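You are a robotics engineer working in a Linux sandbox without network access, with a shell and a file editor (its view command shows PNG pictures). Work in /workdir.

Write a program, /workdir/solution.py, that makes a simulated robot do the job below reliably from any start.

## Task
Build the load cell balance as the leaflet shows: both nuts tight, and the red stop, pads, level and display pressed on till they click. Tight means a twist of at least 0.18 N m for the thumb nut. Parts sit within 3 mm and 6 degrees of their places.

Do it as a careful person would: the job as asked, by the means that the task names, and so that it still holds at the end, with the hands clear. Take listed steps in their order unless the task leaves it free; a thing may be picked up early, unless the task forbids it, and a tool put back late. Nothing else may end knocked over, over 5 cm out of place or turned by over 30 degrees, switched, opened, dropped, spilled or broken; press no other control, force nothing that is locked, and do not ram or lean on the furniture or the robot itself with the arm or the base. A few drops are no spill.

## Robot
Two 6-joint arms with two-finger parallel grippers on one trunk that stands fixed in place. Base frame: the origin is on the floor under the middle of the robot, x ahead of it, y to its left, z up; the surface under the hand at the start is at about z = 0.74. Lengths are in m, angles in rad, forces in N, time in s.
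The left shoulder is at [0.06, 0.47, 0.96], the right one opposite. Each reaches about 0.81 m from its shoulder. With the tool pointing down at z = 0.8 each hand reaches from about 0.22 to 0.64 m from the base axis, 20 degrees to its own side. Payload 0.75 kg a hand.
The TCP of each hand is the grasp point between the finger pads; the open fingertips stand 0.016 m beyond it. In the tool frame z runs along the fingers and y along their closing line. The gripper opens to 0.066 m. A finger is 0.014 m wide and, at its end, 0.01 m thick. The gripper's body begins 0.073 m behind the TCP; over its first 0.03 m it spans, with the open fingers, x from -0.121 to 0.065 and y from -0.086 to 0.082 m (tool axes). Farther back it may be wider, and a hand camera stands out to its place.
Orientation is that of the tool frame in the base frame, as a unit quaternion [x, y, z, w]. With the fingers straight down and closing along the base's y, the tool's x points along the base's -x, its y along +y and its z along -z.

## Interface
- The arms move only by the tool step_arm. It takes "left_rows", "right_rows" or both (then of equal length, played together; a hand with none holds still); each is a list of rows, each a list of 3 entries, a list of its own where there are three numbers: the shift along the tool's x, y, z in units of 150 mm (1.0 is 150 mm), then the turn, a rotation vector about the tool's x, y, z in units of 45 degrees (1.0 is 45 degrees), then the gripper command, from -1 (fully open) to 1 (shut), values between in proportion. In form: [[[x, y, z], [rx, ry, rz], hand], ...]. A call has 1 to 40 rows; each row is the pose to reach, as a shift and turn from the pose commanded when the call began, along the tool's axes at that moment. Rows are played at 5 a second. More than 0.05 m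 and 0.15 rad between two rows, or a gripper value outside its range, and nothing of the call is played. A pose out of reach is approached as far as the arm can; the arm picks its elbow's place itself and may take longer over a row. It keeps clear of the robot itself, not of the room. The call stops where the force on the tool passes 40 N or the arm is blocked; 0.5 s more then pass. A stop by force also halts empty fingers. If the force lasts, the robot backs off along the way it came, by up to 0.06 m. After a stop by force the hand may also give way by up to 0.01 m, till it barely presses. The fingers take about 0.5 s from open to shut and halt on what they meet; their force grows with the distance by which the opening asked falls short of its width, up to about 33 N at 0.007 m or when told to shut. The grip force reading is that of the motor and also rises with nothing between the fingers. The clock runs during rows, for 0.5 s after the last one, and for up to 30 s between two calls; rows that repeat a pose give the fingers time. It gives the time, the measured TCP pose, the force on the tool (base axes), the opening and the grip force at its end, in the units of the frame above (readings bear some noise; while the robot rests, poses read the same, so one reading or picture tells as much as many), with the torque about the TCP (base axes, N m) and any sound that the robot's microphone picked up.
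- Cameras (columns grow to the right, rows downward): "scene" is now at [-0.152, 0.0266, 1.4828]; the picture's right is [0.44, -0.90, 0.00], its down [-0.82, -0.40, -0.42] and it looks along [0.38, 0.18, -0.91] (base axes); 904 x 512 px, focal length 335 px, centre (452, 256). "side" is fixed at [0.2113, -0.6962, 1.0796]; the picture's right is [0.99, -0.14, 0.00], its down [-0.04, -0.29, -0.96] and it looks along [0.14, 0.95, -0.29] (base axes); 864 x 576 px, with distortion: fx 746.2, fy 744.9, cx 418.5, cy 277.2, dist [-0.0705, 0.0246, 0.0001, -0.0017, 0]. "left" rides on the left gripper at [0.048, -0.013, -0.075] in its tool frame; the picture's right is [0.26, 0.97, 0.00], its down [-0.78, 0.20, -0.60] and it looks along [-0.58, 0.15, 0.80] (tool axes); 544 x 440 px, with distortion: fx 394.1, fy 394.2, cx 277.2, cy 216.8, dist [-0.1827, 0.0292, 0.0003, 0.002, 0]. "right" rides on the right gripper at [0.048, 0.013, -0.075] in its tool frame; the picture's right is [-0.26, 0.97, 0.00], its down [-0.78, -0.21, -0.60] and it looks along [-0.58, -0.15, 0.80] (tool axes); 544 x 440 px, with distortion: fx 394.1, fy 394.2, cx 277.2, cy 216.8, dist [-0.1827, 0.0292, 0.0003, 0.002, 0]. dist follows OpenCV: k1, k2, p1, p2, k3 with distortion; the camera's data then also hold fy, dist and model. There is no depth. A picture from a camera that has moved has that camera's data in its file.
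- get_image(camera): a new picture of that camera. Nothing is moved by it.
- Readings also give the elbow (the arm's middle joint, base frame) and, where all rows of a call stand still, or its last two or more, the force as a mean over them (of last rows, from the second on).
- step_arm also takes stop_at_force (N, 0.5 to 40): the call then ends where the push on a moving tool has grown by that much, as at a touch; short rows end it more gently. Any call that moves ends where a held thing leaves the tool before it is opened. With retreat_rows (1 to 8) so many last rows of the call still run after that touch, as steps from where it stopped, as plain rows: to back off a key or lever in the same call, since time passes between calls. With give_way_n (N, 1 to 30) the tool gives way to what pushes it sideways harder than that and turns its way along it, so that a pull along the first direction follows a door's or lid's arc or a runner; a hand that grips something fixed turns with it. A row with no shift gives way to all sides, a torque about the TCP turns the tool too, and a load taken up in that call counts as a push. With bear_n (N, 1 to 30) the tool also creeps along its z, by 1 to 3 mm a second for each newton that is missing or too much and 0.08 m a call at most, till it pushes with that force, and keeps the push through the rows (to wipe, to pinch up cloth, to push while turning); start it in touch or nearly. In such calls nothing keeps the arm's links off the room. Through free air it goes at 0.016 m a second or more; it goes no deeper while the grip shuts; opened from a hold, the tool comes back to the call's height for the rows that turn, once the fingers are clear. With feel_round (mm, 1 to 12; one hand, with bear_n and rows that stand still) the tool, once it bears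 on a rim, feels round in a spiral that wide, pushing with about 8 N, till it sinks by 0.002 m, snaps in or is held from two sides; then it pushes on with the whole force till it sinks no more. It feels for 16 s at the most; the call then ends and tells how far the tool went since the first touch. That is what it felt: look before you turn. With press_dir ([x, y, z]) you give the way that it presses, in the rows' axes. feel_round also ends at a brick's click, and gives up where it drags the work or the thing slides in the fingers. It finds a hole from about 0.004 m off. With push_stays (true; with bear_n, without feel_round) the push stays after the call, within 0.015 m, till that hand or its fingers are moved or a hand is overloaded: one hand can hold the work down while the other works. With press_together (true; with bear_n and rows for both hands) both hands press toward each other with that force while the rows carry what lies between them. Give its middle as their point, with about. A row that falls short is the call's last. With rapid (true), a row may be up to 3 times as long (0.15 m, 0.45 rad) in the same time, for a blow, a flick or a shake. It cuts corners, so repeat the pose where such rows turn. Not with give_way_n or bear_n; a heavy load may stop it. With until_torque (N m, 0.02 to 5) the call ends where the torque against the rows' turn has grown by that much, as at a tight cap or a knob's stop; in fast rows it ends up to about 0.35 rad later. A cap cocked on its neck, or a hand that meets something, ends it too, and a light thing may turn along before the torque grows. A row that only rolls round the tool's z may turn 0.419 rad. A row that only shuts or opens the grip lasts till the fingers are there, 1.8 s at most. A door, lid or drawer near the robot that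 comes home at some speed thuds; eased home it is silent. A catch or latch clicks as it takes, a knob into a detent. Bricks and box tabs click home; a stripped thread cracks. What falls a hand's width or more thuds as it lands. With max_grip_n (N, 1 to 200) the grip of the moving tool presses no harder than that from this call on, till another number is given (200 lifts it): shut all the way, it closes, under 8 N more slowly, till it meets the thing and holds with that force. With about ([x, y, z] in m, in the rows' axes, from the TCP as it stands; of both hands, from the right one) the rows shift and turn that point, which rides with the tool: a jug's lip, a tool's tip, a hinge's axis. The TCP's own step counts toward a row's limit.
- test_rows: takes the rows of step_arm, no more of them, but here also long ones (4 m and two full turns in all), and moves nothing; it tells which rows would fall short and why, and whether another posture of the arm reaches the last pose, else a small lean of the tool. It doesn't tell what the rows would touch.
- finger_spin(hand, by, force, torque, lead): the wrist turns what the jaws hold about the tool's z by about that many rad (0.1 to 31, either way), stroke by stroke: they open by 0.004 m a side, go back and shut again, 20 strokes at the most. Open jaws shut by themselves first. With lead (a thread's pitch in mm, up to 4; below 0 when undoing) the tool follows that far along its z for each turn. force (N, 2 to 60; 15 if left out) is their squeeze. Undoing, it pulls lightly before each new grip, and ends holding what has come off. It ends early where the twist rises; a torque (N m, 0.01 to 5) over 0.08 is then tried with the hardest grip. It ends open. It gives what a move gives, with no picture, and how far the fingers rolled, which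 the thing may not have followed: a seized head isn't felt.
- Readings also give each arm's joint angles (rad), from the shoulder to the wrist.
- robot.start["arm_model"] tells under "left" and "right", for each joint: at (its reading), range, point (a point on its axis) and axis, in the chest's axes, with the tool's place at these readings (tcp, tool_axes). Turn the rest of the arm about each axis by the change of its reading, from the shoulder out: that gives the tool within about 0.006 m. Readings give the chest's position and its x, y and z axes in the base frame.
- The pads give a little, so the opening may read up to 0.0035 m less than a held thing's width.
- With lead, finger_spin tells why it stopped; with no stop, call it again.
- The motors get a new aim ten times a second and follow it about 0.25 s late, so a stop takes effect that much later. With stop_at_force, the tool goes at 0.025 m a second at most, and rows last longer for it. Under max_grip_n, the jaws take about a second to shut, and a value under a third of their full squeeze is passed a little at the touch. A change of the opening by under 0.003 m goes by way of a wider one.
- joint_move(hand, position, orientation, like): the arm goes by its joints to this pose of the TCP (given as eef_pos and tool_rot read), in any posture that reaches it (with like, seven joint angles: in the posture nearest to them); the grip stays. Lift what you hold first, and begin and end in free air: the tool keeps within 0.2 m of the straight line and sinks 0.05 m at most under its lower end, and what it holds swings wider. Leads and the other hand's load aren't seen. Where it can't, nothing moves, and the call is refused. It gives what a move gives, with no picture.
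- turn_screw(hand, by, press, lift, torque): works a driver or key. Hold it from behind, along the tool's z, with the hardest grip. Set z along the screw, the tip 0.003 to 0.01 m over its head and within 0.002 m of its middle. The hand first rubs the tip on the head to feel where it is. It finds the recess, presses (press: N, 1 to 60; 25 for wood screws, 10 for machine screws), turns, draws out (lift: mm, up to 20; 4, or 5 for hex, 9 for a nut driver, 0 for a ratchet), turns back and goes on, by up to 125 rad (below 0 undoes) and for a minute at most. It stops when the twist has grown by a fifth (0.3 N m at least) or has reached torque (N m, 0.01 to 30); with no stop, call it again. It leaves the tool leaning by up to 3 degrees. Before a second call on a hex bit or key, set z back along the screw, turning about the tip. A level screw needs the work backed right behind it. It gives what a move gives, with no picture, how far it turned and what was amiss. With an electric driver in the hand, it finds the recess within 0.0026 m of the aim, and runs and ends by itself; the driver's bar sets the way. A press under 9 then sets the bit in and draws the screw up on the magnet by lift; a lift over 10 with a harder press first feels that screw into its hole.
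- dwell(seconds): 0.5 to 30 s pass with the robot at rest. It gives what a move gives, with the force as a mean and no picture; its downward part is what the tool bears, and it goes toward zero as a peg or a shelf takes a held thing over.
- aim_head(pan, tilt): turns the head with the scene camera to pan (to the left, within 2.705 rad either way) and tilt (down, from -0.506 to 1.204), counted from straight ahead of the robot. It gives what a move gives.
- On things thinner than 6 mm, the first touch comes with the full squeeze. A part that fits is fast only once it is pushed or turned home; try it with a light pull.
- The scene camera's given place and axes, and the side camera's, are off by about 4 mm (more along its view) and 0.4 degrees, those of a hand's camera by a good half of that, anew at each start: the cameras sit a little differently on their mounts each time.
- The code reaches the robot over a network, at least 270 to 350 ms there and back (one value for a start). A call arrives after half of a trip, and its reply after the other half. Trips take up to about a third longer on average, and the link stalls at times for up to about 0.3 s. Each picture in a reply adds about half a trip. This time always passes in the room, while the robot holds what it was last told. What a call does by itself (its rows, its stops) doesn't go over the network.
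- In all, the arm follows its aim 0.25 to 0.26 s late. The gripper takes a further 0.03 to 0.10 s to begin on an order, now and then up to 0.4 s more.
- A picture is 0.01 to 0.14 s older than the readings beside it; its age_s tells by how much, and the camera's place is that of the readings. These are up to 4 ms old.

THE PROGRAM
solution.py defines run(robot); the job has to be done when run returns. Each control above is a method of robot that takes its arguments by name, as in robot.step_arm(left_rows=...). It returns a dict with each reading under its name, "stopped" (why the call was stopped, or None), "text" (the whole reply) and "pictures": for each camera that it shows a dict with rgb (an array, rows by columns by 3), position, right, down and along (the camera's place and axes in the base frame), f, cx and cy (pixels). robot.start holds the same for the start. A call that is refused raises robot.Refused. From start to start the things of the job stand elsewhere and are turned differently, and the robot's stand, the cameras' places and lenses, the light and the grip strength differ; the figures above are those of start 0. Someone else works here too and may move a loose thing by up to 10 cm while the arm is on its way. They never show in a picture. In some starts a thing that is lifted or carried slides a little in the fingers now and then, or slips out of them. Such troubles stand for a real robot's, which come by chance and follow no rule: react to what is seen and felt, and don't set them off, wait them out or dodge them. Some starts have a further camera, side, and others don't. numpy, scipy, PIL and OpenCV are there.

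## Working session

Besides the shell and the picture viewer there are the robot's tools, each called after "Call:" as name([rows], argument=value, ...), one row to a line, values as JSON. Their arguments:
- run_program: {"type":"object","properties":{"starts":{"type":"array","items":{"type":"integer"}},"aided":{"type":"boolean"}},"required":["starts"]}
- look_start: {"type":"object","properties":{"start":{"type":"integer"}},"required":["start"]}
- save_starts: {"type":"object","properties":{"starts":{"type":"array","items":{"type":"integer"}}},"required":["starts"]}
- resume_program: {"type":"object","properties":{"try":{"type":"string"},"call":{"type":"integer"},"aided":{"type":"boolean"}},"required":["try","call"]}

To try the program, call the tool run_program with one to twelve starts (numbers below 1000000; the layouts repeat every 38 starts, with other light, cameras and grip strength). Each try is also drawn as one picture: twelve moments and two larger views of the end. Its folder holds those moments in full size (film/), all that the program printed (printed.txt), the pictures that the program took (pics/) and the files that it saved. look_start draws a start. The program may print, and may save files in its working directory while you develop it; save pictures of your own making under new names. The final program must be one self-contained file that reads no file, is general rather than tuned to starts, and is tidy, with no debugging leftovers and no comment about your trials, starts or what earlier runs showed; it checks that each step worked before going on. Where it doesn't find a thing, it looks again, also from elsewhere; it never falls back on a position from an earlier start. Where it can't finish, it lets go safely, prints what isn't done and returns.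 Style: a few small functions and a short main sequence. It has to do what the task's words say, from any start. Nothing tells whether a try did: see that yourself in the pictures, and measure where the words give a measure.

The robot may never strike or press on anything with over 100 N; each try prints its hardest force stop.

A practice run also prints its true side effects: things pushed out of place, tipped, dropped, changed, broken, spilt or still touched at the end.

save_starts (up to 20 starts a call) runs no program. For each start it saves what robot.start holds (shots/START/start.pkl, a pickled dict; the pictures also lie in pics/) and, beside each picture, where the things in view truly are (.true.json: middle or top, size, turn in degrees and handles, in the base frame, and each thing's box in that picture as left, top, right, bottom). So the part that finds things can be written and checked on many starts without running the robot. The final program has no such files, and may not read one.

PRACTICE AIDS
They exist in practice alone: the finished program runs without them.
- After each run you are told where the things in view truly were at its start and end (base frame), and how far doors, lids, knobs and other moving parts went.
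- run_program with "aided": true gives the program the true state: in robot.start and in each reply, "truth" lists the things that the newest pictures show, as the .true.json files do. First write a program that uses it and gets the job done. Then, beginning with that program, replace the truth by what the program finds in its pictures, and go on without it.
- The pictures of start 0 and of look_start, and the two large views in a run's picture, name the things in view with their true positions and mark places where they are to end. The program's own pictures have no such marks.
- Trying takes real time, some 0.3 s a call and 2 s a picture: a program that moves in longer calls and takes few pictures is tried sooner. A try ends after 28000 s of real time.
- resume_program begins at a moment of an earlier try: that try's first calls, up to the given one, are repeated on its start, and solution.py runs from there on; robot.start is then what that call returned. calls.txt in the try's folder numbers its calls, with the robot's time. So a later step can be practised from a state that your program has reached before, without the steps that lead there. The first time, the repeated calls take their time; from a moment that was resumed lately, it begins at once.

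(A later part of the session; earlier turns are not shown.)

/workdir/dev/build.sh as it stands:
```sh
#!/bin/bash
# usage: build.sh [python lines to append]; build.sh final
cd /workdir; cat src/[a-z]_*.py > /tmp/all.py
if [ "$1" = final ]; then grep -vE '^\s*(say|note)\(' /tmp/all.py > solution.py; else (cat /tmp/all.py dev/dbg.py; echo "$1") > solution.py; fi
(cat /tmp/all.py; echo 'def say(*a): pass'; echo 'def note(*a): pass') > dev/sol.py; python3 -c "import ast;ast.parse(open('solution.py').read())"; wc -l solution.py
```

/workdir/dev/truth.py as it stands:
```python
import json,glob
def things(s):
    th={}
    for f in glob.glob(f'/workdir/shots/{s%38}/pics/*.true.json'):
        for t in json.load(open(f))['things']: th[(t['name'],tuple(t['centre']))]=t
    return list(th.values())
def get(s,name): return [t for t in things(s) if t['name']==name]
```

```bash
cd /workdir; cat src/g_survey.py src/h_hand.py
```

```text
# ---------------------------------------------------------------- surveying the bench

MAP_POINTS = np.dstack(np.meshgrid(*map(np.arange, MAP_SHAPE[::-1]))) * CELL_SIZE + MAP_CORNER


def from_above(view, image, z):
    """What a picture shows of each cell of the map, at a height."""
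    return sample(image, view.project(np.dstack([MAP_POINTS, np.full(MAP_SHAPE, z)])))


def colours_of(view):
    """Masks of the picture by colour, with the green of the bench as the measure."""
    logs = np.log(view.image + 8)
    tint = np.dstack([logs[..., 0] - logs[..., 1], logs[..., 1] - logs[..., 2], logs.mean(2)])
    bench = from_above(view, tint, TABLE).reshape(-1, 3)
    red, yellow, light = np.moveaxis(tint - np.median(bench[(bench[:, 0] < -0.09) & (bench[:, 1] > 0.03)], 0), 2, 0)
    hue, strength = np.degrees(np.arctan2(yellow, red)), np.hypot(red, yellow)

    def hues(low, high, least):
        return (hue > low) & (hue < high) & (strength > least)
    green = (strength < 0.085) & (abs(light + 0.1) < 0.8)
    masks = {"red": hues(-20, 17, 0.45), "orange": hues(17, 46, 0.4), "brass": hues(46, 75, 0.35),
             "lime": hues(70, 130, 0.15) & (light > 0.15), "blue": hues(-150, -95, 0.3), "grey": strength < 0.33,
             "black": (light < -0.4) & (strength < 0.4), "white": (light > 0.25) & (red < 0.3) & (yellow > -0.3)}
    return {"green": green * view.free, **{name: (mask & ~green) * view.free for name, mask in masks.items()}}


def stencil(bodies, grow):
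    """A kernel on the map's grid that covers the bodies' footprint and a margin round it."""
    half = int(max(norm(body[:, :2], axis=1).max() for body in bodies) / CELL_SIZE) + 10
    fine = np.zeros((6 * half + 3,) * 2, np.uint8)
    for body in bodies:
        cv2.fillConvexPoly(fine, cv2.convexHull(np.round(body[:, :2] * 3 / CELL_SIZE + 3 * half + 1).astype(np.int32)), 1)
    near = cv2.distanceTransform(1 - fine, cv2.DIST_L2, 5) * CELL_SIZE / 3 <= grow
    return cv2.resize(near.astype(np.float32), None, fx=1 / 3, fy=1 / 3, interpolation=cv2.INTER_AREA)


def matches(view, colours, kind, ground):
    """The poses on the bench at which a kind of part shows, best first, with their scores."""
    height = kind.bodies[0][:, 2].max()
    layers = [(from_above(view, np.minimum(sum(colours[name] for name in names.split()), 1), TABLE + height / 2), share)
              for names, share in kind.paint.items()]
    ground, scores = from_above(view, ground, TABLE + height / 2), []
    yaws = [0] if kind.turns == 24 else np.arange(0, 2 * np.pi / kind.turns / kind.guises, np.pi / 30)
    for yaw in yaws:
        bodies = Thing(kind, rz(yaw)).bodies
        inside, ring = stencil(bodies, 0), stencil(bodies, 0.4 * height + 10) - stencil(bodies, 0.4 * height + 3)
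        shares = [np.minimum(cv2.filter2D(layer, -1, inside / inside.sum()) / share, 1) for layer, share in layers]
        scores.append(np.prod(shares, 0) * cv2.filter2D(ground, -1, ring / ring.sum()) ** 2)
    score, turn, found = np.max(scores, 0), np.argmax(scores, 0), []
    while score.max() > 0.12 and len(found) < 8:
        cell = np.unravel_index(score.argmax(), MAP_SHAPE)
        found.append((score[cell], at(*MAP_POINTS[cell], TABLE) @ rz(yaws[turn[cell]])))
        cv2.circle(score, cell[::-1], int(4 + norm(kind.corners[:, :2], axis=1).max() / CELL_SIZE), 0, -1)
    return found


def find_base(view):
    colours = colours_of(view)
    fits = [view.fit(plate_shape, pose @ at(z=PLATE_TOP) @ rz(turn), [8, 8, 0.1, 0.001, 0.001, 0.1])
            for score, pose in matches(view, colours, BASE, colours["green"])[:1] if score > 0.4 for turn in (0, np.pi)]
    if not fits:
        raise Trouble("the base is not to be seen")

    def darkness(fit):
        return -sample(view.image, view.project(apply(fit.pose, prism(BRACKET_RIMS, 0, 4, DARK, np.zeros(3))[:, :3]))[None]).mean()
    pose = max(fits, key=darkness).pose
    return at(*pose[:2, 3], TABLE + PLATE_TOP) @ rz(yaw_of(pose))


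def find_parts(bench, view, kinds):
    """The loose parts of these kinds that may show in a picture, with their scores."""
    for thing in bench.built.values():
        for body in thing.bodies:
            view.hide(body, 1)
    colours, unknown = colours_of(view), view.free.copy()
    view.hide(apply(bench.plate, PLATE_BODIES[0]), 1)
    ground = np.maximum.reduce([colours["green"], colours["white"] * (1 - view.free), 1 - unknown])
    colours.update({name: colours[name] * view.free for name in ("white", "grey")})
    for kind in kinds:
        for score, pose in matches(view, colours, kind, ground):
            sightline = (view.pose - pose)[:3, 3]
            raised = at(*sightline * PLATE_TOP / sightline[2]) @ pose
            on_base = (abs((inv(bench.plate) @ raised)[:2, 3]) < PLATE_BODIES[0].max(0)[:2]).all()
            doubts = sum(norm((pose - miss.pose)[:2, 3]) < 20 for miss in bench.misses if miss.kind is kind)
            yield score * 0.6 ** doubts, Thing(kind, raised if on_base else pose)


def find_clutter(bench, view):
    """How high the things that are no part of the job can be at the most."""
    for body in bench.bodies():
        view.hide(body, 2)
    green = colours_of(view)["green"]
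    other = cv2.morphologyEx(view.free - green, cv2.MORPH_OPEN, np.ones((2, 2)))
    solid = np.cumprod([from_above(view, other, TABLE + z) > 0.5 for z in range(4, 240, 12)], 0)
    off_bench = np.cumsum(from_above(view, green, TABLE) > 0.5, 1) < 3
    return (TABLE + np.where(off_bench, 2, 12 * solid.sum(0))).astype(np.float32)


class Bench:
    """What is known of the bench, and the arms that work at it."""

    def __init__(self, robot):
        self.robot, self.arms = robot, [Arm(robot, "left"), Arm(robot, "right")]
        self.plate, self.clutter = None, np.full(MAP_SHAPE, TABLE, np.float32)
        self.loose, self.built = [], {}
        self.held = None    # a loose thing and its grasp
        self.misses = []    # things that were not where they seemed to be

    def bodies(self, but=None):
        things = [thing for thing in [*self.loose, *self.built.values()] if thing is not but]
        base = [] if self.plate is None else [apply(self.plate, body) for body in PLATE_BODIES]
        return base + [body for thing in things for body in thing.bodies]

    def seat(self, step):
        return (self.plate if step.host == "base" else self.built[step.host].pose) @ step.place

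    def head_picture(self, pan):
        for arm in self.arms:
            park(self, arm)
        self.robot.aim_head(pan=pan, tilt=0.9)
        return self.robot.get_image(camera="scene")["pictures"]["scene"]

    def views(self, picture):
        """The view from the head, then views from the hands."""
        yield View(picture)
        for arm, (x, y) in itertools.product(self.arms, [(100, 60), (-40, 60), (60, 330)]):
            if arm.calibrated:
                yield view_from(self, arm, self.plate[:3, 3] + (x, arm.sign * y, 0), 130, 0, 230)

    def survey(self, pan, needed):
        """Finds the parts that are still to be mounted, looking on till one of the needed kind shows."""
        picture, found = self.head_picture(pan), []
        if self.plate is None:
            self.plate = find_base(View(picture))
        counts = Counter(step.kind for step in STEPS if step.name not in self.built)
        for view in self.views(picture):
            found += find_parts(self, view, counts)
            if any(score > 0.35 and thing.kind is needed for score, thing in found):
                break
        self.loose = []
        for score, thing in sorted(found, key=lambda match: -match[0]):
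            if counts[thing.kind] and all(norm((thing.pose - other.pose)[:2, 3]) > 20 for other in self.loose):
                counts[thing.kind] -= 1
                self.loose.append(thing)
                say("found", thing.kind.name, round(score, 2), thing.pose[:3, 3].round(), round(np.degrees(yaw_of(thing.pose))))
        self.clutter = find_clutter(self, View(picture))


# ---------------------------------------------------------------- looking closely

LOOSE_SPREAD = [25, 25, 1.2, 0.003, 0.003, 0.3]
HELD_SPREADS = ([1.5, 0.7, 1.0, 0.02, 0.02, 0.02], 12), ([5, 1.5, 5, 0.08, 0.2, 0.05], 45)
BUILT_SPREAD = [1.3, 1.3, 0.6, 0.004, 0.004, 0.025]


def quality(fit):
    return fit.share * fit.hits


def sight(bench, arm, thing, roughly):
    """Corrects the pose of a loose part by a picture from the hand; tells whether it changed much."""
    view, kind = arm.look(), thing.kind
    turns = (-0.2, 0, 0.2) if roughly and kind.turns < 24 else (0,)
    guises = [rz(2 * np.pi * k / kind.guises / kind.turns) for k in range(kind.guises if roughly else 1)]
    fit = max((view.fit(kind.shape, thing.pose @ guise, LOOSE_SPREAD, 60 if roughly else 15, turns) for guise in guises),
              key=quality)
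    note("sight", view, kind, fit, thing.pose)
    if fit.share < 0.55:
        bench.misses.append(thing)
        raise Trouble("the %s is not where it seemed to be" % kind.name)
    change = twist(inv(thing.pose) @ fit.pose)
    thing.pose = at(*fit.pose[:3, 3]) @ rz(yaw_of(fit.pose))
    return norm(change[:2]) > 10 or abs(change[5]) > 0.15


def see_held(view, thing, grasp):
    """Corrects how a part lies in the fingers, and marks what it covers."""
    tool, kind = grasp.arm.tool, thing.kind
    pose, pinch = tool @ inv(grasp.hold), tool @ at(*PINCH)
    tight, wide = (max((view.fit(kind.shape, pose @ rz(turn), spread, span, axes=pinch) for turn in {0, grasp.skew}), key=quality)
                   for spread, span in HELD_SPREADS)
    fit = wide if quality(wide) > 1.3 * quality(tight) else tight
    note("held" if fit is tight else "held wide", view, kind, fit, pose)
    if fit.share < 0.45:
        raise Trouble("the %s is not to be seen in the fingers" % kind.name)
    thing.pose, grasp.hold, grasp.skew = fit.pose, inv(fit.pose) @ tool, 0
    for body in thing.bodies:
        view.hide(body)


def see_base(bench, arm, view):
    """Corrects the arm's errors by what shows of the base."""
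    free = view.free.copy()
    for thing in bench.built.values():
        for body in thing.bodies:
            view.hide(body)
    fit = max((view.fit(plate_shape, bench.plate, [3, 3, 1.5, 0.005, 0.005, 0.02], span) for span in (0, 18)), key=quality)
    learnt = fit.hits > 15 and arm.learn(view, fit, bench.plate, PLATE_SPREAD)
    note("plate %s" % learnt, view, BASE, fit, bench.plate)
    view.free = free


def see_built(bench, view, name):
    """Corrects the pose of a part of the balance; tells whether it shows where it should."""
    thing, names = bench.built[name], list(bench.built)
    for later in names[names.index(name) + 1:]:
        for body in bench.built[later].bodies:
            view.hide(body)
    fit = max((view.fit(thing.kind.shape, thing.pose, BUILT_SPREAD, span) for span in (0, 18)), key=quality)
    note("built", view, thing.kind, fit, thing.pose)
    shows = fit.share > 0.5 and fit.hits > 14
    if shows:
        thing.pose = fit.pose
    return shows


# ---------------------------------------------------------------- handling parts

def approach(bench, thing, grasp):
    """Goes to a loose part by sight; tells whether it lies as the grasp expects."""
    arm, back = grasp.arm, 40 + 0.6 * np.ptp(thing.kind.corners[:, 0])
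    call_up(bench, arm)
    arm.opening = OPEN
    travel(bench, arm, thing.pose @ grasp.hold @ at(0.4 * back - 18, 0, -back))
    if sight(bench, arm, thing, True):
        return False
    arm.opening = grasp.opening
    arm.move(thing.pose @ grasp.hold @ at(z=-26), 20)
    return not sight(bench, arm, thing, False)


def pick(bench, thing, grasp):
    arm, tool = grasp.arm, thing.pose @ grasp.hold
    arm.settle(tool @ at(z=-24), 2.5)
    arm.move(tool, 6, free=False)
    if (arm.tool - tool)[2, 3] > 5:
        raise Trouble("something is in the way beside the %s" % thing.kind.name)
    arm.settle(tool, 0.8 if thing.kind is NUT else 2)
    arm.grip(0)
    say("grip", arm.gap, grasp.width, twist(inv(tool) @ arm.tool)[:3])
    if not max(1, grasp.width - 4) < arm.gap < grasp.opening - 10 + 10 * abs(grasp.skew):
        raise Trouble("the fingers missed the %s" % thing.kind.name)
    grasp.hold, bench.held = inv(thing.pose) @ arm.tool, (thing, grasp)
    arm.move(at(z=22) @ arm.tool, 8)
    see_held(arm.look(), thing, grasp)


def let_go(bench, rise=32):
    (_, grasp), bench.held = bench.held, None
    arm = grasp.arm
    arm.relax()
    arm.grip(grasp.opening - 2)
    arm.move(at(z=rise) @ arm.tool, 10)


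def set_down(bench, spot):
    thing, grasp = bench.held
    arm = grasp.arm
    travel(bench, arm, at(z=20) @ spot @ grasp.hold)
    arm.move(at(z=-4) @ spot @ grasp.hold, 3, free=False)
    thing.pose = spot
    let_go(bench)


def line_up(bench, step, place, rise, offset=(0, 0)):
    """Brings the held part over its seat by sight; gives the tool's pose with the part seated."""
    thing, grasp = bench.held
    arm = grasp.arm
    view = arm.look()
    see_held(view, thing, grasp)
    see_base(bench, arm, view)
    if step.host != "base":
        see_built(bench, view, step.host)
    tool = at(*offset) @ bench.seat(step) @ place @ grasp.hold
    if overlap(Room(bench, thing).known, apply(tool, hand_points(grasp.width))) > 1:
        raise Trouble("the %s has slid in the fingers" % step.kind.name)
    arm.settle(at(z=step.depth + rise) @ tool, 0.6 if rise < 4 else 3)
    say("lined", twist(inv(at(z=step.depth + rise) @ tool) @ arm.tool)[:3], arm.q[2])
    return tool


def lower(arm, tool, step):
    """Lowers a part over what holds it and presses it home; tells whether it got there."""
    first, last = step.depth - 4.5, 1.5 if step.kind is NUT else -16 if step.clicks else -4
    for goal in np.linspace(first, last, int((first - last) / (3 if step.clicks else 7)) + 2):
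        arm.move(at(z=goal) @ tool, 3, free=False)
        height = (arm.tool - tool)[2, 3]
        say("lower", goal, (arm.tool - tool)[:3, 3], arm.reply[arm.side + "_contact_force"], extra(arm.reply))
        if step.clicks and "heard: snap" in arm.reply["text"]:
            return True
        if height > max(goal + (6 if step.clicks else 3), step.depth - 0.8 if step.kind is NUT else 2.8):
            return False
    return not step.clicks


def regrip(arm, angle, height):
    """Opens the fingers round a nut, rolls the wrist back and shuts them again at this height."""
    arm.relax()
    arm.grip(36)
    arm.roll(angle, 0.41)
    if abs(arm.tool[2, 3] - height) > 1.5:
        arm.move(at(z=height - arm.tool[2, 3]) @ arm.tool, 2)
        arm.relax()
    arm.grip(0)
    if abs(arm.gap - 24.5) > 3:
        raise Trouble("the thumb nut has come off its stud")


def screw(grasp, tool):
    """Runs a nut down its stud stroke by stroke, then tightens it till the fingers slip."""
    arm, turned = grasp.arm, 0
    middle, reach = (0, 2.6) if abs(grasp.lean) < 0.05 else (np.clip(arm.q[5], -1.4, 1.4), 1.2)
    arm.roll(middle - reach, 0.3)
    while turned < 70:
        snug = not arm.roll(middle + reach, 0.3, until_torque=0.15)
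        turned += arm.q[5] - (middle - reach)
        say("stroke", turned, (arm.tool - tool)[:3, 3], arm.reply[arm.side + "_torque"], arm.gap, snug)
        if snug:
            regrip(arm, middle - 0.7, tool[2, 3] - 0.5)
            twists = [arm.roll(middle + angle, 0.07) and arm.reply[arm.side + "_torque"][2] for angle in (0.1, 0.4, 0.7, 1)]
            say("tight", twists, arm.command[5] - arm.q[5], (arm.tool - tool)[:3, 3], extra(arm.reply))
            if np.mean(twists[1:]) >= TIGHT:
                return
        regrip(arm, middle - reach, tool[2, 3] + max(0, 4 - turned / (2 * np.pi)))
    raise Trouble("the thumb nut does not get tight")


def fit_on(bench, step, pose):
    """Sets the held part on its seat, turned as the pose has it."""
    thing, grasp = bench.held
    arm, place = grasp.arm, inv(bench.seat(step)) @ pose
    travel(bench, arm, at(z=step.depth + 10) @ pose @ grasp.hold @ at(z=-30))
    line_up(bench, step, place, 10)
    for offset in (0, 0), (0, 0), (1.3, 0), (-1.3, 0), (0, 1.3), (0, -1.3):
        tool = line_up(bench, step, place, 2.5, offset)
        if lower(arm, tool, step):
            break
        arm.move(at(z=step.depth + 10) @ tool, 6)
    else:
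        raise Trouble("the %s does not go on" % step.name)
    if step.kind is NUT:
        screw(grasp, tool)
    thing.pose = bench.seat(step) @ place
    let_go(bench)
    bench.built[step.name] = thing
    bench.loose.remove(thing)
    for each in bench.arms:
        each.allow_for(bench.plate, 2 if step.kind is NUT else 0.4)


def confirm(bench, arm, name):
    """Checks by sight that a part sits on its seat."""
    for side in None, 0, 70, -70:
        view = arm.look() if side is None else view_from(bench, arm, bench.built[name].pose[:3, 3], 60, side, 170)
        see_base(bench, arm, view)
        if see_built(bench, view, name):
            return
    del bench.built[name]
    raise Trouble("the %s is not to be seen on its seat" % name)
```

```bash
cd /workdir; cat src/i_job.py dev/dbg.py dev/plan_off.py
```

```text
# ---------------------------------------------------------------- the job

@dataclass
class Step:
    name: str
    kind: Kind
    host: str           # the part that it goes on
    place: np.ndarray   # its pose on that part
    depth: float        # how far above its seat it first touches
    clicks: bool = False


TIGHT = 0.18   # N m
ACROSS = rz(-np.pi / 2)
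STEPS = [Step("red stop", STOP, "base", at(*PEG), 6, True),
         Step("first spacer", SPACER, "base", at(*STUD) @ ACROSS, 41),
         Step("load cell", CELL, "base", at(*STUD, 11.6) @ ACROSS @ at(53), 30),
         Step("first nut", NUT, "base", at(*STUD, 34.3), 7.5),
         Step("second spacer", SPACER, "load cell", at(53, 0, 22.7), 28.5),
         Step("carrier", CARRIER, "load cell", at(53, 0, 34.3), 17),
         Step("second nut", NUT, "carrier", at(z=9), 7.5),
         *[Step("pad %d" % (k + 1), PAD, "carrier", peg, 7, True) for k, peg in enumerate(CARRIER_PEGS)],
         Step("level", LEVEL, "base", at(*RING), 5, True),
         Step("display", DISPLAY, "base", at(*BRACKETS) @ ACROSS, 4, True),
         Step("pan", PAN, "carrier", at(z=28), 3)]



def mount(bench, step):
    """Takes the handiest part of the step's kind to its seat."""
    for _ in range(6):
        plans = [Plan(bench, thing, step) for thing in bench.loose if thing.kind is step.kind]
        if not plans:
            raise Trouble("no %s is to be seen" % step.kind.name)
        (_, grasp), plan = min(((plan.take(), plan) for plan in plans), key=lambda option: option[0][0])
        if grasp is None:
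            raise Trouble("neither hand can reach the %s" % step.kind.name)
        say(step.name, grasp.arm.side, round(np.degrees(grasp.lean)), grasp.skew, plan.thing.pose[:2, 3].round())
        if approach(bench, plan.thing, grasp):
            pick(bench, plan.thing, grasp)
            _, pose, seated = plan.onward(grasp)
            if pose is None:
                raise Trouble("the %s cannot be set as it is held" % step.kind.name)
            if seated:
                fit_on(bench, step, pose)
                return confirm(bench, grasp.arm, step.name)
            say("staging", pose[:3, 3])
            set_down(bench, pose)
    raise Trouble("the %s cannot be brought to its seat" % step.kind.name)


def free_hands(bench):
    """Sets down what a hand still holds, and takes the hands up from the work."""
    for arm in bench.arms:
        if not arm.parked:
            if not (bench.held and arm.gap > 1):
                bench.held = None
                arm.grip(arm.gap + 12)
            arm.move(at(z=35) @ arm.tool, 8, free=False)
    if bench.held:
        thing, grasp = bench.held
        room = Room(bench, thing)
        spots = [room.best(grasp, thing.kind, spot) for spot in room.free_spots(thing.kind, bench.plate[:2, 3])]
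        set_down(bench, min(spots, key=lambda option: option[0])[1])


def insist(bench, step):
    """Does a step, looking over the bench anew after each trouble."""
    for attempt in range(6):
        try:
            if attempt or bench.plate is None:
                free_hands(bench) if attempt else None
                bench.survey(0.2 + 0.15 * (attempt // 2) * (-1) ** attempt, step.kind)
            for arm in bench.arms:
                if not arm.calibrated:
                    calibrate(bench, arm)
            mount(bench, step)
            return True
        except Trouble as trouble:
            print("%s: %s" % (step.name, trouble))
    return False


def run(robot):
    bench = Bench(robot)
    for arm in bench.arms:
        arm.rest()
    for step in STEPS:
        if not insist(bench, step):
            break
    free_hands(bench)
    for arm in bench.arms:
        park(bench, arm)
    left = [step.name for step in STEPS if step.name not in bench.built]
    print("Not done: " + ", ".join(left) if left else "The balance is built.")

# ---- development helpers
import pickle, os, time as _t
np.set_printoptions(precision=2,suppress=True,linewidth=200)
cv2.setNumThreads(1)
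LOGF=[None]; NOTES=[]; KINDS={k.name:k for k in (STOP,SPACER,CELL,NUT,CARRIER,PAD,LEVEL,DISPLAY,PAN,BASE)}; B=[None]
_print=print
def log(*a):
    if LOGF[0] is None: LOGF[0]=open('log.txt','w')
    _print(*a,file=LOGF[0],flush=True)
def now(): return max(a.reply['time'] for a in B[0].arms)
def print(*a): _print('%.0f'%now(),*a); log('!!',*a)
def say(tag,*a): log(' ',tag,*[np.round(x,2) if isinstance(x,(np.ndarray,float)) else x for x in a])
def note(tag,view,kind,fit,prior):
    d=twist(inv(prior)@fit.pose); log('  [%d] %s %.2f %d'%(len(NOTES),tag,fit.share,fit.hits),d[:3].round(1),(d[3:]*1000).round())
    pickle.dump(dict(tag=tag,kind=kind.name,fit=fit.pose,prior=prior,share=fit.share,hits=fit.hits,pose=view.pose,focal=view.focal,centre=view.centre,dist=view.dist,tools=[a.tool for a in B[0].arms],
        jpg=cv2.imencode('.jpg',view.image.round().astype(np.uint8),[cv2.IMWRITE_JPEG_QUALITY,97,cv2.IMWRITE_JPEG_SAMPLING_FACTOR,cv2.IMWRITE_JPEG_SAMPLING_FACTOR_444])[1],free=cv2.imencode('.png',view.free.astype(np.uint8))[1]),open('notes.pkl','ab')); NOTES.append(tag)
def extra(r): return [l for l in r['text'].split('\n') if not l.startswith(('left_','right_','chest','head','time','left joints','right joints'))]
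def truth(robot,name,cam='scene',src=None):
    th=src if src is not None else robot.get_image(camera=cam)['truth']
    return [t for t in th if name in t['name']]
def keep(b,name):
    d=dict(arms=[{k:v for k,v in a.__dict__.items() if k not in('robot','reply')} for a in b.arms],plate=b.plate,clutter=b.clutter,loose=[(t.kind.name,t.pose) for t in b.loose],built={k:(t.kind.name,t.pose) for k,t in b.built.items()})
    pickle.dump(d,open('%s.pkl'%name,'wb')); log('kept',name,'t=%.1f'%now(),'cpu %.0f'%_t.process_time())
FROM=None
_init=Bench.__init__
def _new(b,robot):
    B[0]=b
    if FROM is None or robot.start['time']<1: return _init(b,robot)
    d=pickle.load(open('/workdir/runs/'+FROM+'.pkl','rb')); b.robot=robot; b.arms=[]; b.held=None; b.misses=[]
    for s in d['arms']:
        a=Arm.__new__(Arm); a.calibrated=True; a.parked=False; a.__dict__.update(s); a.robot=robot; a.read(robot.start); a.rest=(lambda a=a: a.__dict__.pop('rest')); b.arms.append(a)
    b.plate,b.clutter=d['plate'],d['clutter']; b.loose=[Thing(KINDS[k],p) for k,p in d['loose']]; b.built={n:Thing(KINDS[k],p) for n,(k,p) in d['built'].items()}
    if b.clutter.shape!=MAP_SHAPE: b.clutter=np.full(MAP_SHAPE,TABLE,np.float32)
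Bench.__init__=_new
_insist=insist; UNTIL=None
def insist(b,step):
    if step.name in b.built: return True
    ok=_insist(b,step); keep(b,step.name); return ok and step.name!=UNTIL
from viz import *
from truth import things
import time, types
NAMES={'blue spacer':SPACER,'bar load cell':CELL,'pan carrier':CARRIER,'round pan':PAN,'overload stop':STOP,'thumb nut':NUT,'bubble level':LEVEL,'display module':DISPLAY,'pan pad':PAD}
def tpose(t): return at(t['centre'][0]*1000,t['centre'][1]*1000,TABLE)@rz(np.radians(t['yaw']))
def fake(s):
    class R: start=None
    R.start=pickle.load(open(f'shots/{s}/start.pkl','rb')); T=things(s)
    b=Bench(R); b.loose=[Thing(NAMES[t['name']],tpose(t)) for t in T if t['name'] in NAMES]
    b.plate=find_base(View(R.start['pictures']['scene']))
    B=[t for t in T if 'balance base' in t['name']]
    if B: print(' base err',(b.plate-tpose(B[0]))[:2,3].round(1),round(yaw_of(b.plate),3),end=' '); b.plate=at(*tpose(B[0])[:2,3],754)
    b.clutter[:,:int((b.plate[0,3]-135-150)/3)]+=2; b.clutter[:,int((b.plate[0,3]+230-150)/3):]+=2
    return b
if __name__=='__main__':
  for s in map(int,sys.argv[1:]):
    b=fake(s); t0=time.time(); out=[]
    for st in STEPS:
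        o=st.name+':'; th=None
        for k in range(4):
            plans=[Plan(b,t,st) for t in b.loose if t.kind is st.kind]
            if not plans: o+='-'; break
            (c,g),plan=min(((p.take(),p) for p in plans),key=lambda o:o[0][0]); th=plan.thing
            if g is None: o+='FAIL'; break
            o+='%s%d%s'%(g.arm.side[0].upper(),round(np.degrees(g.lean)),'s%.1f'%g.skew if g.skew else '')
            g.hold=rz(-g.skew)@g.hold; g.skew=0
            c,to,seated=plan.onward(g)
            if seated: break
            o+='>'; th.pose=to
        if th: b.loose.remove(th)
        b.built[st.name]=Thing(st.kind,b.seat(st)); out.append(o)
    print(s,b.plate[:2,3].round(),'%.0fs'%(time.time()-t0),' '.join(out).replace('first ','').replace('second ','').replace('pad ','p'),flush=True)
```

```bash
cd /workdir; dev/build.sh "UNTIL='first spacer'"
```

```text
1243 solution.py
```

Call:
run_program(starts=[0,1,22,27])

```text
start 0: the program ran to its end; ended at 185 s after 82 calls; force stops 0; side effects: none; picture: runs/017_start0/film.png
truly, at the start (base frame, m): blue spacer middle [0.371, 0.468, 0.746], turned -43.0 degrees; bar load cell middle [0.371, 0.355, 0.765], turned 5.0 degrees; blue spacer middle [0.506, 0.344, 0.746], turned -120.0 degrees; pan carrier middle [0.309, -0.108, 0.748], turned 179.0 degrees; round pan middle [0.525, -0.159, 0.753], turned -180.0 degrees; overload stop middle [0.266, 0.397, 0.746], turned -37.0 degrees; thumb nut middle [0.4, 0.29, 0.747], turned -66.0 degrees; thumb nut middle [0.503, 0.285, 0.747], turned 69.0 degrees; bubble level middle [0.547, 0.193, 0.748], turned -132.0 degrees; display module middle [0.497, 0.113, 0.751], turned 96.0 degrees; pan pad middle [0.253, 0.162, 0.749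], turned -105.0 degrees; pan pad middle [0.33, 0.404, 0.749], turned 79.0 degrees; pan pad middle [0.481, -0.068, 0.749], turned -135.0 degrees; pan pad middle [0.52, -0.034, 0.749], turned 103.0 degrees; balance base middle [0.365, 0.13, 0.768], turned -90.0 degrees; yellow tipped slug middle [0.35, -0.31, 0.76], turned 0.0 degrees
truly, at the end (base frame, m): blue spacer middle [0.387, 0.213, 0.76], turned -90.0 degrees; bar load cell middle [0.371, 0.355, 0.765], turned 5.0 degrees; blue spacer middle [0.506, 0.344, 0.746], turned -120.0 degrees; pan carrier middle [0.309, -0.108, 0.748], turned 179.0 degrees; round pan middle [0.525, -0.159, 0.753], turned -180.0 degrees; overload stop middle [0.387, 0.107, 0.76], turned -66.0 degrees; thumb nut middle [0.4, 0.29, 0.747], turned -66.0 degrees; thumb nut middle [0.503, 0.285, 0.747], turned 69.0 degrees; bubble level middle [0.547, 0.193, 0.748], turned -132.0 degrees; display module middle [0.497, 0.113, 0.751], turned 96.0 degrees; pan pad middle [0.253, 0.162, 0.749], turned -105.0 degrees; pan pad middle [0.33, 0.404, 0.749], turned 79.0 degrees; pan pad middle [0.481, -0.068, 0.749], turned -135.0 degrees; pan pad middle [0.52, -0.034, 0.749], turned 103.0 degrees; check weight body middle [0.385, -0.46, 0.788], turned -90.0 degrees; blue weight case middle [0.3, 0.58, 0.748], turned -84.0 degrees
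185 Not done: load cell, first nut, second spacer, carrier, second nut, pad 1, pad 2, pad 3, pad 4, level, display, pan

start 1: the program ran to its end; ended at 181 s after 80 calls; force stops 0; side effects: none; picture: runs/017_start1/film.png
truly, at the start (base frame, m): blue spacer middle [0.504, 0.374, 0.746], turned -100.0 degrees; bar load cell middle [0.331, 0.36, 0.765], turned 104.0 degrees; blue spacer middle [0.309, 0.223, 0.746], turned -128.0 degrees; pan carrier middle [0.34, -0.178, 0.748], turned 178.0 degrees; round pan middle [0.552, -0.241, 0.753], turned 161.0 degrees; overload stop middle [0.557, 0.239, 0.746], turned -142.0 degrees; thumb nut middle [0.466, 0.268, 0.747], turned -66.0 degrees; thumb nut middle [0.404, 0.36, 0.747], turned -106.0 degrees; bubble level middle [0.573, 0.156, 0.748], turned 43.0 degrees; display module middle [0.56, 0.044, 0.751], turned 33.0 degrees; pan pad middle [0.529, 0.144, 0.749], turned 57.0 degrees; pan pad middle [0.557, -0.116, 0.749], turned -34.0 degrees; pan pad middle [0.44, 0.221, 0.749], turned 174.0 degrees; pan pad middle [0.625, 0.182, 0.749], turned 94.0 degrees; balance base middle [0.415, 0.03, 0.768], turned -90.0 degrees; red weight tin middle [0.445, 0.485, 0.748], turned -102.0 degrees
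truly, at the end (base frame, m): blue spacer middle [0.504, 0.374, 0.746], turned -100.0 degrees; bar load cell middle [0.331, 0.36, 0.765], turned 104.0 degrees; blue spacer middle [0.437, 0.113, 0.76], turned -90.0 degrees; pan carrier middle [0.34, -0.178, 0.748], turned 178.0 degrees; round pan middle [0.552, -0.241, 0.753], turned 161.0 degrees; overload stop middle [0.437, 0.007, 0.76], turned -127.0 degrees; thumb nut middle [0.466, 0.268, 0.747], turned -66.0 degrees; thumb nut middle [0.404, 0.36, 0.747], turned -106.0 degrees; bubble level middle [0.573, 0.156, 0.748], turned 43.0 degrees; display module middle [0.56, 0.044, 0.751], turned 33.0 degrees; pan pad middle [0.529, 0.144, 0.749], turned 57.0 degrees; pan pad middle [0.557, -0.116, 0.749], turned -34.0 degrees; pan pad middle [0.44, 0.221, 0.749], turned 174.0 degrees; pan pad middle [0.625, 0.182, 0.749], turned 94.0 degrees; blue weight case middle [0.35, 0.48, 0.748], turned -84.0 degrees; green tipped slug middle [0.355, -0.41, 0.76], turned 0.0 degrees
181 Not done: load cell, first nut, second spacer, carrier, second nut, pad 1, pad 2, pad 3, pad 4, level, display, pan

start 22: the program ran to its end; ended at 187 s after 80 calls; force stops 0; side effects: none; picture: runs/017_start22/film.png
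truly, at the start (base frame, m): blue spacer middle [0.517, 0.329, 0.746], turned 148.0 degrees; bar load cell middle [0.393, 0.259, 0.765], turned -93.0 degrees; blue spacer middle [0.497, 0.235, 0.746], turned 36.0 degrees; pan carrier middle [0.394, -0.307, 0.748], turned -4.0 degrees; round pan middle [0.586, -0.181, 0.753], turned 93.0 degrees; overload stop middle [0.711, 0.365, 0.746], turned 63.0 degrees; thumb nut middle [0.345, 0.12, 0.747], turned 123.0 degrees; thumb nut middle [0.576, 0.28, 0.747], turned -64.0 degrees; bubble level middle [0.695, 0.309, 0.748], turned -101.0 degrees; display module middle [0.619, -0.056, 0.751], turned -52.0 degrees; pan pad middle [0.519, 0.434, 0.749], turned -123.0 degrees; pan pad middle [0.619, 0.291, 0.749], turned -120.0 degrees; pan pad middle [0.592, 0.154, 0.749], turned -29.0 degrees; pan pad middle [0.575, 0.008, 0.749], turned 19.0 degrees; balance base middle [0.465, 0.03, 0.768], turned -90.0 degrees; green tipped slug middle [0.405, -0.41, 0.76], turned 0.0 degrees
truly, at the end (base frame, m): blue spacer middle [0.488, 0.113, 0.76], turned 90.0 degrees; bar load cell middle [0.393, 0.259, 0.765], turned -93.0 degrees; blue spacer middle [0.497, 0.235, 0.746], turned 36.0 degrees; pan carrier middle [0.394, -0.307, 0.748], turned -4.0 degrees; round pan middle [0.586, -0.181, 0.753], turned 93.0 degrees; overload stop middle [0.487, 0.007, 0.76], turned 34.0 degrees; thumb nut middle [0.345, 0.12, 0.747], turned 123.0 degrees; thumb nut middle [0.576, 0.28, 0.747], turned -64.0 degrees; bubble level middle [0.695, 0.309, 0.748], turned -101.0 degrees; display module middle [0.619, -0.056, 0.751], turned -52.0 degrees; pan pad middle [0.519, 0.434, 0.749], turned -123.0 degrees; pan pad middle [0.619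, 0.291, 0.749], turned -120.0 degrees; pan pad middle [0.592, 0.154, 0.749], turned -29.0 degrees; pan pad middle [0.575, 0.008, 0.749], turned 19.0 degrees; blue weight case middle [0.4, 0.48, 0.748], turned -84.0 degrees; green tipped slug middle [0.405, -0.41, 0.76], turned 0.0 degrees
187 Not done: load cell, first nut, second spacer, carrier, second nut, pad 1, pad 2, pad 3, pad 4, level, display, pan

start 27: the program ran to its end; ended at 176 s after 75 calls; force stops 0; side effects: none; picture: runs/017_start27/film.png
truly, at the start (base frame, m): blue spacer middle [0.317, 0.355, 0.746], turned 127.0 degrees; bar load cell middle [0.379, 0.418, 0.765], turned -90.0 degrees; blue spacer middle [0.624, 0.432, 0.746], turned 82.0 degrees; pan carrier middle [0.395, -0.12, 0.748], turned 82.0 degrees; round pan middle [0.552, -0.081, 0.753], turned 173.0 degrees; overload stop middle [0.524, 0.189, 0.746], turned -47.0 degrees; thumb nut middle [0.308, 0.423, 0.747], turned -102.0 degrees; thumb nut middle [0.562, 0.332, 0.747], turned -170.0 degrees; bubble level middle [0.528, 0.281, 0.748], turned -88.0 degrees; display module middle [0.596, 0.182, 0.751], turned 7.0 degrees; pan pad middle [0.5, 0.02, 0.749], turned 94.0 degrees; pan pad middle [0.48, 0.527, 0.749], turned -114.0 degrees; pan pad middle [0.507, 0.383, 0.749], turned -1.0 degrees; pan pad middle [0.399, -0.007, 0.749], turned 29.0 degrees; balance base middle [0.415, 0.18, 0.768], turned -90.0 degrees; blue weight case middle [0.35, 0.63, 0.748], turned -84.0 degrees
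truly, at the end (base frame, m): blue spacer middle [0.437, 0.263, 0.76], turned 90.0 degrees; bar load cell middle [0.379, 0.418, 0.765], turned -90.0 degrees; blue spacer middle [0.624, 0.432, 0.746], turned 82.0 degrees; pan carrier middle [0.395, -0.12, 0.748], turned 82.0 degrees; round pan middle [0.552, -0.081, 0.753], turned 173.0 degrees; overload stop middle [0.437, 0.157, 0.76], turned -92.0 degrees; thumb nut middle [0.308, 0.423, 0.747], turned -102.0 degrees; thumb nut middle [0.562, 0.332, 0.747], turned -170.0 degrees; bubble level middle [0.528, 0.281, 0.748], turned -88.0 degrees; display module middle [0.596, 0.182, 0.751], turned 7.0 degrees; pan pad middle [0.5, 0.02, 0.749], turned 94.0 degrees; pan pad middle [0.48, 0.527, 0.749], turned -114.0 degrees; pan pad middle [0.507, 0.383, 0.749], turned -1.0 degrees; pan pad middle [0.399, -0.007, 0.749], turned 29.0 degrees; check weight body middle [0.435, -0.41, 0.788], turned -90.0 degrees; blue weight case middle [0.35, 0.63, 0.748], turned -84.0 degrees
176 Not done: load cell, first nut, second spacer, carrier, second nut, pad 1, pad 2, pad 3, pad 4, level, display, pan
```

```bash
cd /workdir; ls runs | tail -5
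```

```text
016_start26
017_start0
017_start1
017_start22
017_start27
```

```bash
cd /workdir; cat runs/017_start22/log.txt; head -20 runs/017_start0/log.txt; ls -la --time-style=full-iso runs/017_*/log.txt runs/017_*/calls.txt
```

```text
  found pan 1.0 [ 591. -170.  740.] 0
  found load cell 0.97 [390. 271. 740.] 84
  found display 0.95 [615. -44. 740.] 132
  found thumb nut 0.88 [342. 130. 740.] 0
  found spacer 0.86 [495. 247. 740.] 36
  found carrier 0.8 [ 390. -296.  740.] 0
  found spacer 0.75 [510. 343. 740.] 150
  found level 0.66 [693. 325. 740.] 0
  found pad 0.66 [585. 166. 740.] 0
  found pad 0.63 [516. 451. 740.] 0
  found pad 0.62 [573.  19. 740.] 0
  found thumb nut 0.62 [570. 295. 740.] 0
  found pad 0.61 [618. 307. 740.] 0
  found red stop 0.46 [699. 376. 740.] 0
  [0] calib 0.87 166 [  9.  -10.1  -1.7] [ 20. -10.  19.]
  [1] calib 0.83 219 [-0.4 -0.8 -3. ] [-8.  4. -5.]
  [2] calib 0.92 215 [-2.7  3.4  0.4] [ 3. -3. -2.]
  [3] calib 0.94 244 [-0.2  0.   0.7] [-1. -7.  1.]
  [4] calib 0.98 154 [-0.3  0.2  1.1] [4. 3. 2.]
  calibrated left 5 2 [ 16.07  -7.74   0.27 -30.42  -0.7   37.34] [ 1.1   3.9  -1.03] [-9.82  8.55  0.27]
  [5] calib 1.00 213 [  5.6 -17.8  -1.8] [  8.  29. -75.]
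  [6] calib 0.96 252 [ 0.4 -1.3  0.1] [ 6. -3.  1.]
  [7] calib 0.97 237 [0.3 0.3 1.4] [2. 1. 1.]
  [8] calib 0.90 280 [-0.5  0.8 -0.5] [-1.  1. -2.]
  [9] calib 0.93 175 [-0.3  0.2  0.4] [-0.  0. -0.]
  calibrated right 5 2 [ 17.16  -5.01  -0.68 -24.92 -12.69 -51.3 ] [ 0.44 -0.2   1.22] [-2.98  8.07  0.5 ]
  red stop left 25 0 [699. 376.]
  [10] sight 1.00 38 [6.9 1.7 1.6] [ 0. -0. -0.]
  [11] sight 0.95 36 [-1.1  0.3  1.6] [ 0. -0. -0.]
  grip 14.9 16 [-0.45 -0.1   1.29]
  [12] held wide 1.00 21 [-0.5  0.   1.7] [ -2. -26.   1.]
  [13] held 0.85 17 [ 0.2 -0.1 -0.1] [-0.  1.  0.]
  [14] plate True 0.94 46 [ 0.5 -0.1  0.8] [-0.  0. -3.]
  lined [2.19 1.16 2.81] 0.87
  [15] held 0.90 19 [-0.1  0.1 -0.1] [-1. -1. -0.]
  [16] plate True 1.00 17 [0.9 0.  0.3] [ 0. -0. -3.]
  lined [0.33 1.03 0.42] 0.86
  lower 1.5 [0.5  0.18 5.58] [-8.5, 11.2, 7.5] []
  lower -1.42 [-0.17 -0.22  1.41] [-7.3, 10.6, 6.2] []
  lower -4.33 [-0.06  0.41  0.3 ] [-3.6, 4.1, 14.9] ['heard: snap']
  [17] plate True 1.00 31 [ 0.2 -0.2  0.2] [ 0.  0. -2.]
  [18] built 1.00 38 [-0.2  0.2 -0.5] [-0.  0. -0.]
kept red stop t=126.4 cpu 10
  first spacer left 0 0 [510. 343.]
  [19] sight 0.96 110 [-0.5  2.2  2.1] [ -0.   0. -30.]
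  [20] sight 0.92 105 [ 0.1 -0.   0.6] [-0. -0. -1.]
  grip 25.3 26 [-0.83 -0.39 -0.4 ]
  [21] held 0.73 64 [-0.   0.4 -0.1] [-1. -1. -6.]
  [22] held 0.69 60 [ 0.   0.1 -0.2] [ 7. 20. -4.]
  [23] plate True 0.90 123 [-0.1 -0.8  0.3] [ 4. -1.  3.]
  lined [ 1.28 -1.07  2.31] 0.75
  [24] held 0.70 61 [ 0.   0.  -0.1] [-0.  1. -1.]
  [25] plate True 0.87 95 [-0.1 -0.3  0.5] [ 3. -1.  0.]
  lined [-0.35  0.34  0.74] 0.75
  lower 36.5 [-0.23  1.3  36.46] [0.5, -0.1, 2.8] []
  lower 29.75 [ 0.52  0.25 29.58] [-3.6, 3.4, 3.0] []
  lower 23.0 [ 0.03  0.49 23.76] [0.3, -0.8, 3.5] []
  lower 16.25 [-0.03  0.53 18.36] [3.0, -1.4, 3.4] []
  lower 9.5 [0.29 0.49 9.64] [-12.3, 11.6, 2.6] []
  lower 2.75 [-0.09  0.34  3.23] [2.8, -0.4, 3.5] []
  lower -4.0 [0.53 0.76 0.94] [-5.0, 4.4, 9.0] []
  [26] plate True 0.88 80 [ 0.1 -0.1  0.5] [ 3.  1. -1.]
  [27] built 0.82 94 [ 0.3 -0.7  0.2] [ 0. -0.  1.]
kept first spacer t=176.8 cpu 12
!! Not done: load cell, first nut, second spacer, carrier, second nut, pad 1, pad 2, pad 3, pad 4, level, display, pan
  found pan 0.99 [ 534. -170.  740.] 0
  found load cell 0.99 [375. 349. 740.] 6
  found display 0.93 [498. 109. 740.] 90
  found pad 0.89 [252. 154. 740.] 0
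  found thumb nut 0.89 [402. 283. 740.] 0
  found level 0.87 [549. 187. 740.] 0
  found pad 0.84 [483. -77. 740.] 0
  found pad 0.84 [330. 397. 740.] 0
  found pad 0.83 [522. -44. 740.] 0
  found spacer 0.82 [507. 337. 740.] 54
  found red stop 0.82 [267. 391. 740.] 0
  found thumb nut 0.8 [504. 280. 740.] 0
  found spacer 0.79 [369. 460. 740.] 138
  found carrier 0.75 [ 309. -116.  740.] 0
  [0] calib 0.95 129 [-6.1 22.8 -7.3] [35. 67. 23.]
  [1] calib 0.89 229 [ 0.8 -1.  -0.8] [ 4. -7. -1.]
  [2] calib 0.93 211 [1.5 1.2 0.3] [2. 1. 2.]
  [3] calib 0.95 248 [ 0.3 -0.8  0.8] [-5. -0. -0.]
  [4] calib 0.97 150 [-0.3 -0.2  0.1] [0. 5. 1.]
  calibrated left 5 2 [ -5.05   2.63  -2.16  29.02 -65.8    4.8 ] [ 1.3   0.44 -3.11] [-14.98  -8.32   0.45]
-rw-r--r-- 1 agent agent 1617 1970-01-01 00:00:00.000000000 +0000 runs/017_start0/calls.txt
-rw-r--r-- 1 agent agent 3166 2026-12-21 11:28:11.683363375 +0000 runs/017_start0/log.txt
-rw-r--r-- 1 agent agent 1577 1970-01-01 00:00:00.000000000 +0000 runs/017_start1/calls.txt
-rw-r--r-- 1 agent agent 3306 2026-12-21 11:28:10.207363324 +0000 runs/017_start1/log.txt
-rw-r--r-- 1 agent agent 1579 1970-01-01 00:00:00.000000000 +0000 runs/017_start22/calls.txt
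-rw-r--r-- 1 agent agent 3244 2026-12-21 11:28:13.683363444 +0000 runs/017_start22/log.txt
-rw-r--r-- 1 agent agent 1478 1970-01-01 00:00:00.000000000 +0000 runs/017_start27/calls.txt
-rw-r--r-- 1 agent agent 3166 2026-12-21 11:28:00.515362990 +0000 runs/017_start27/log.txt
```

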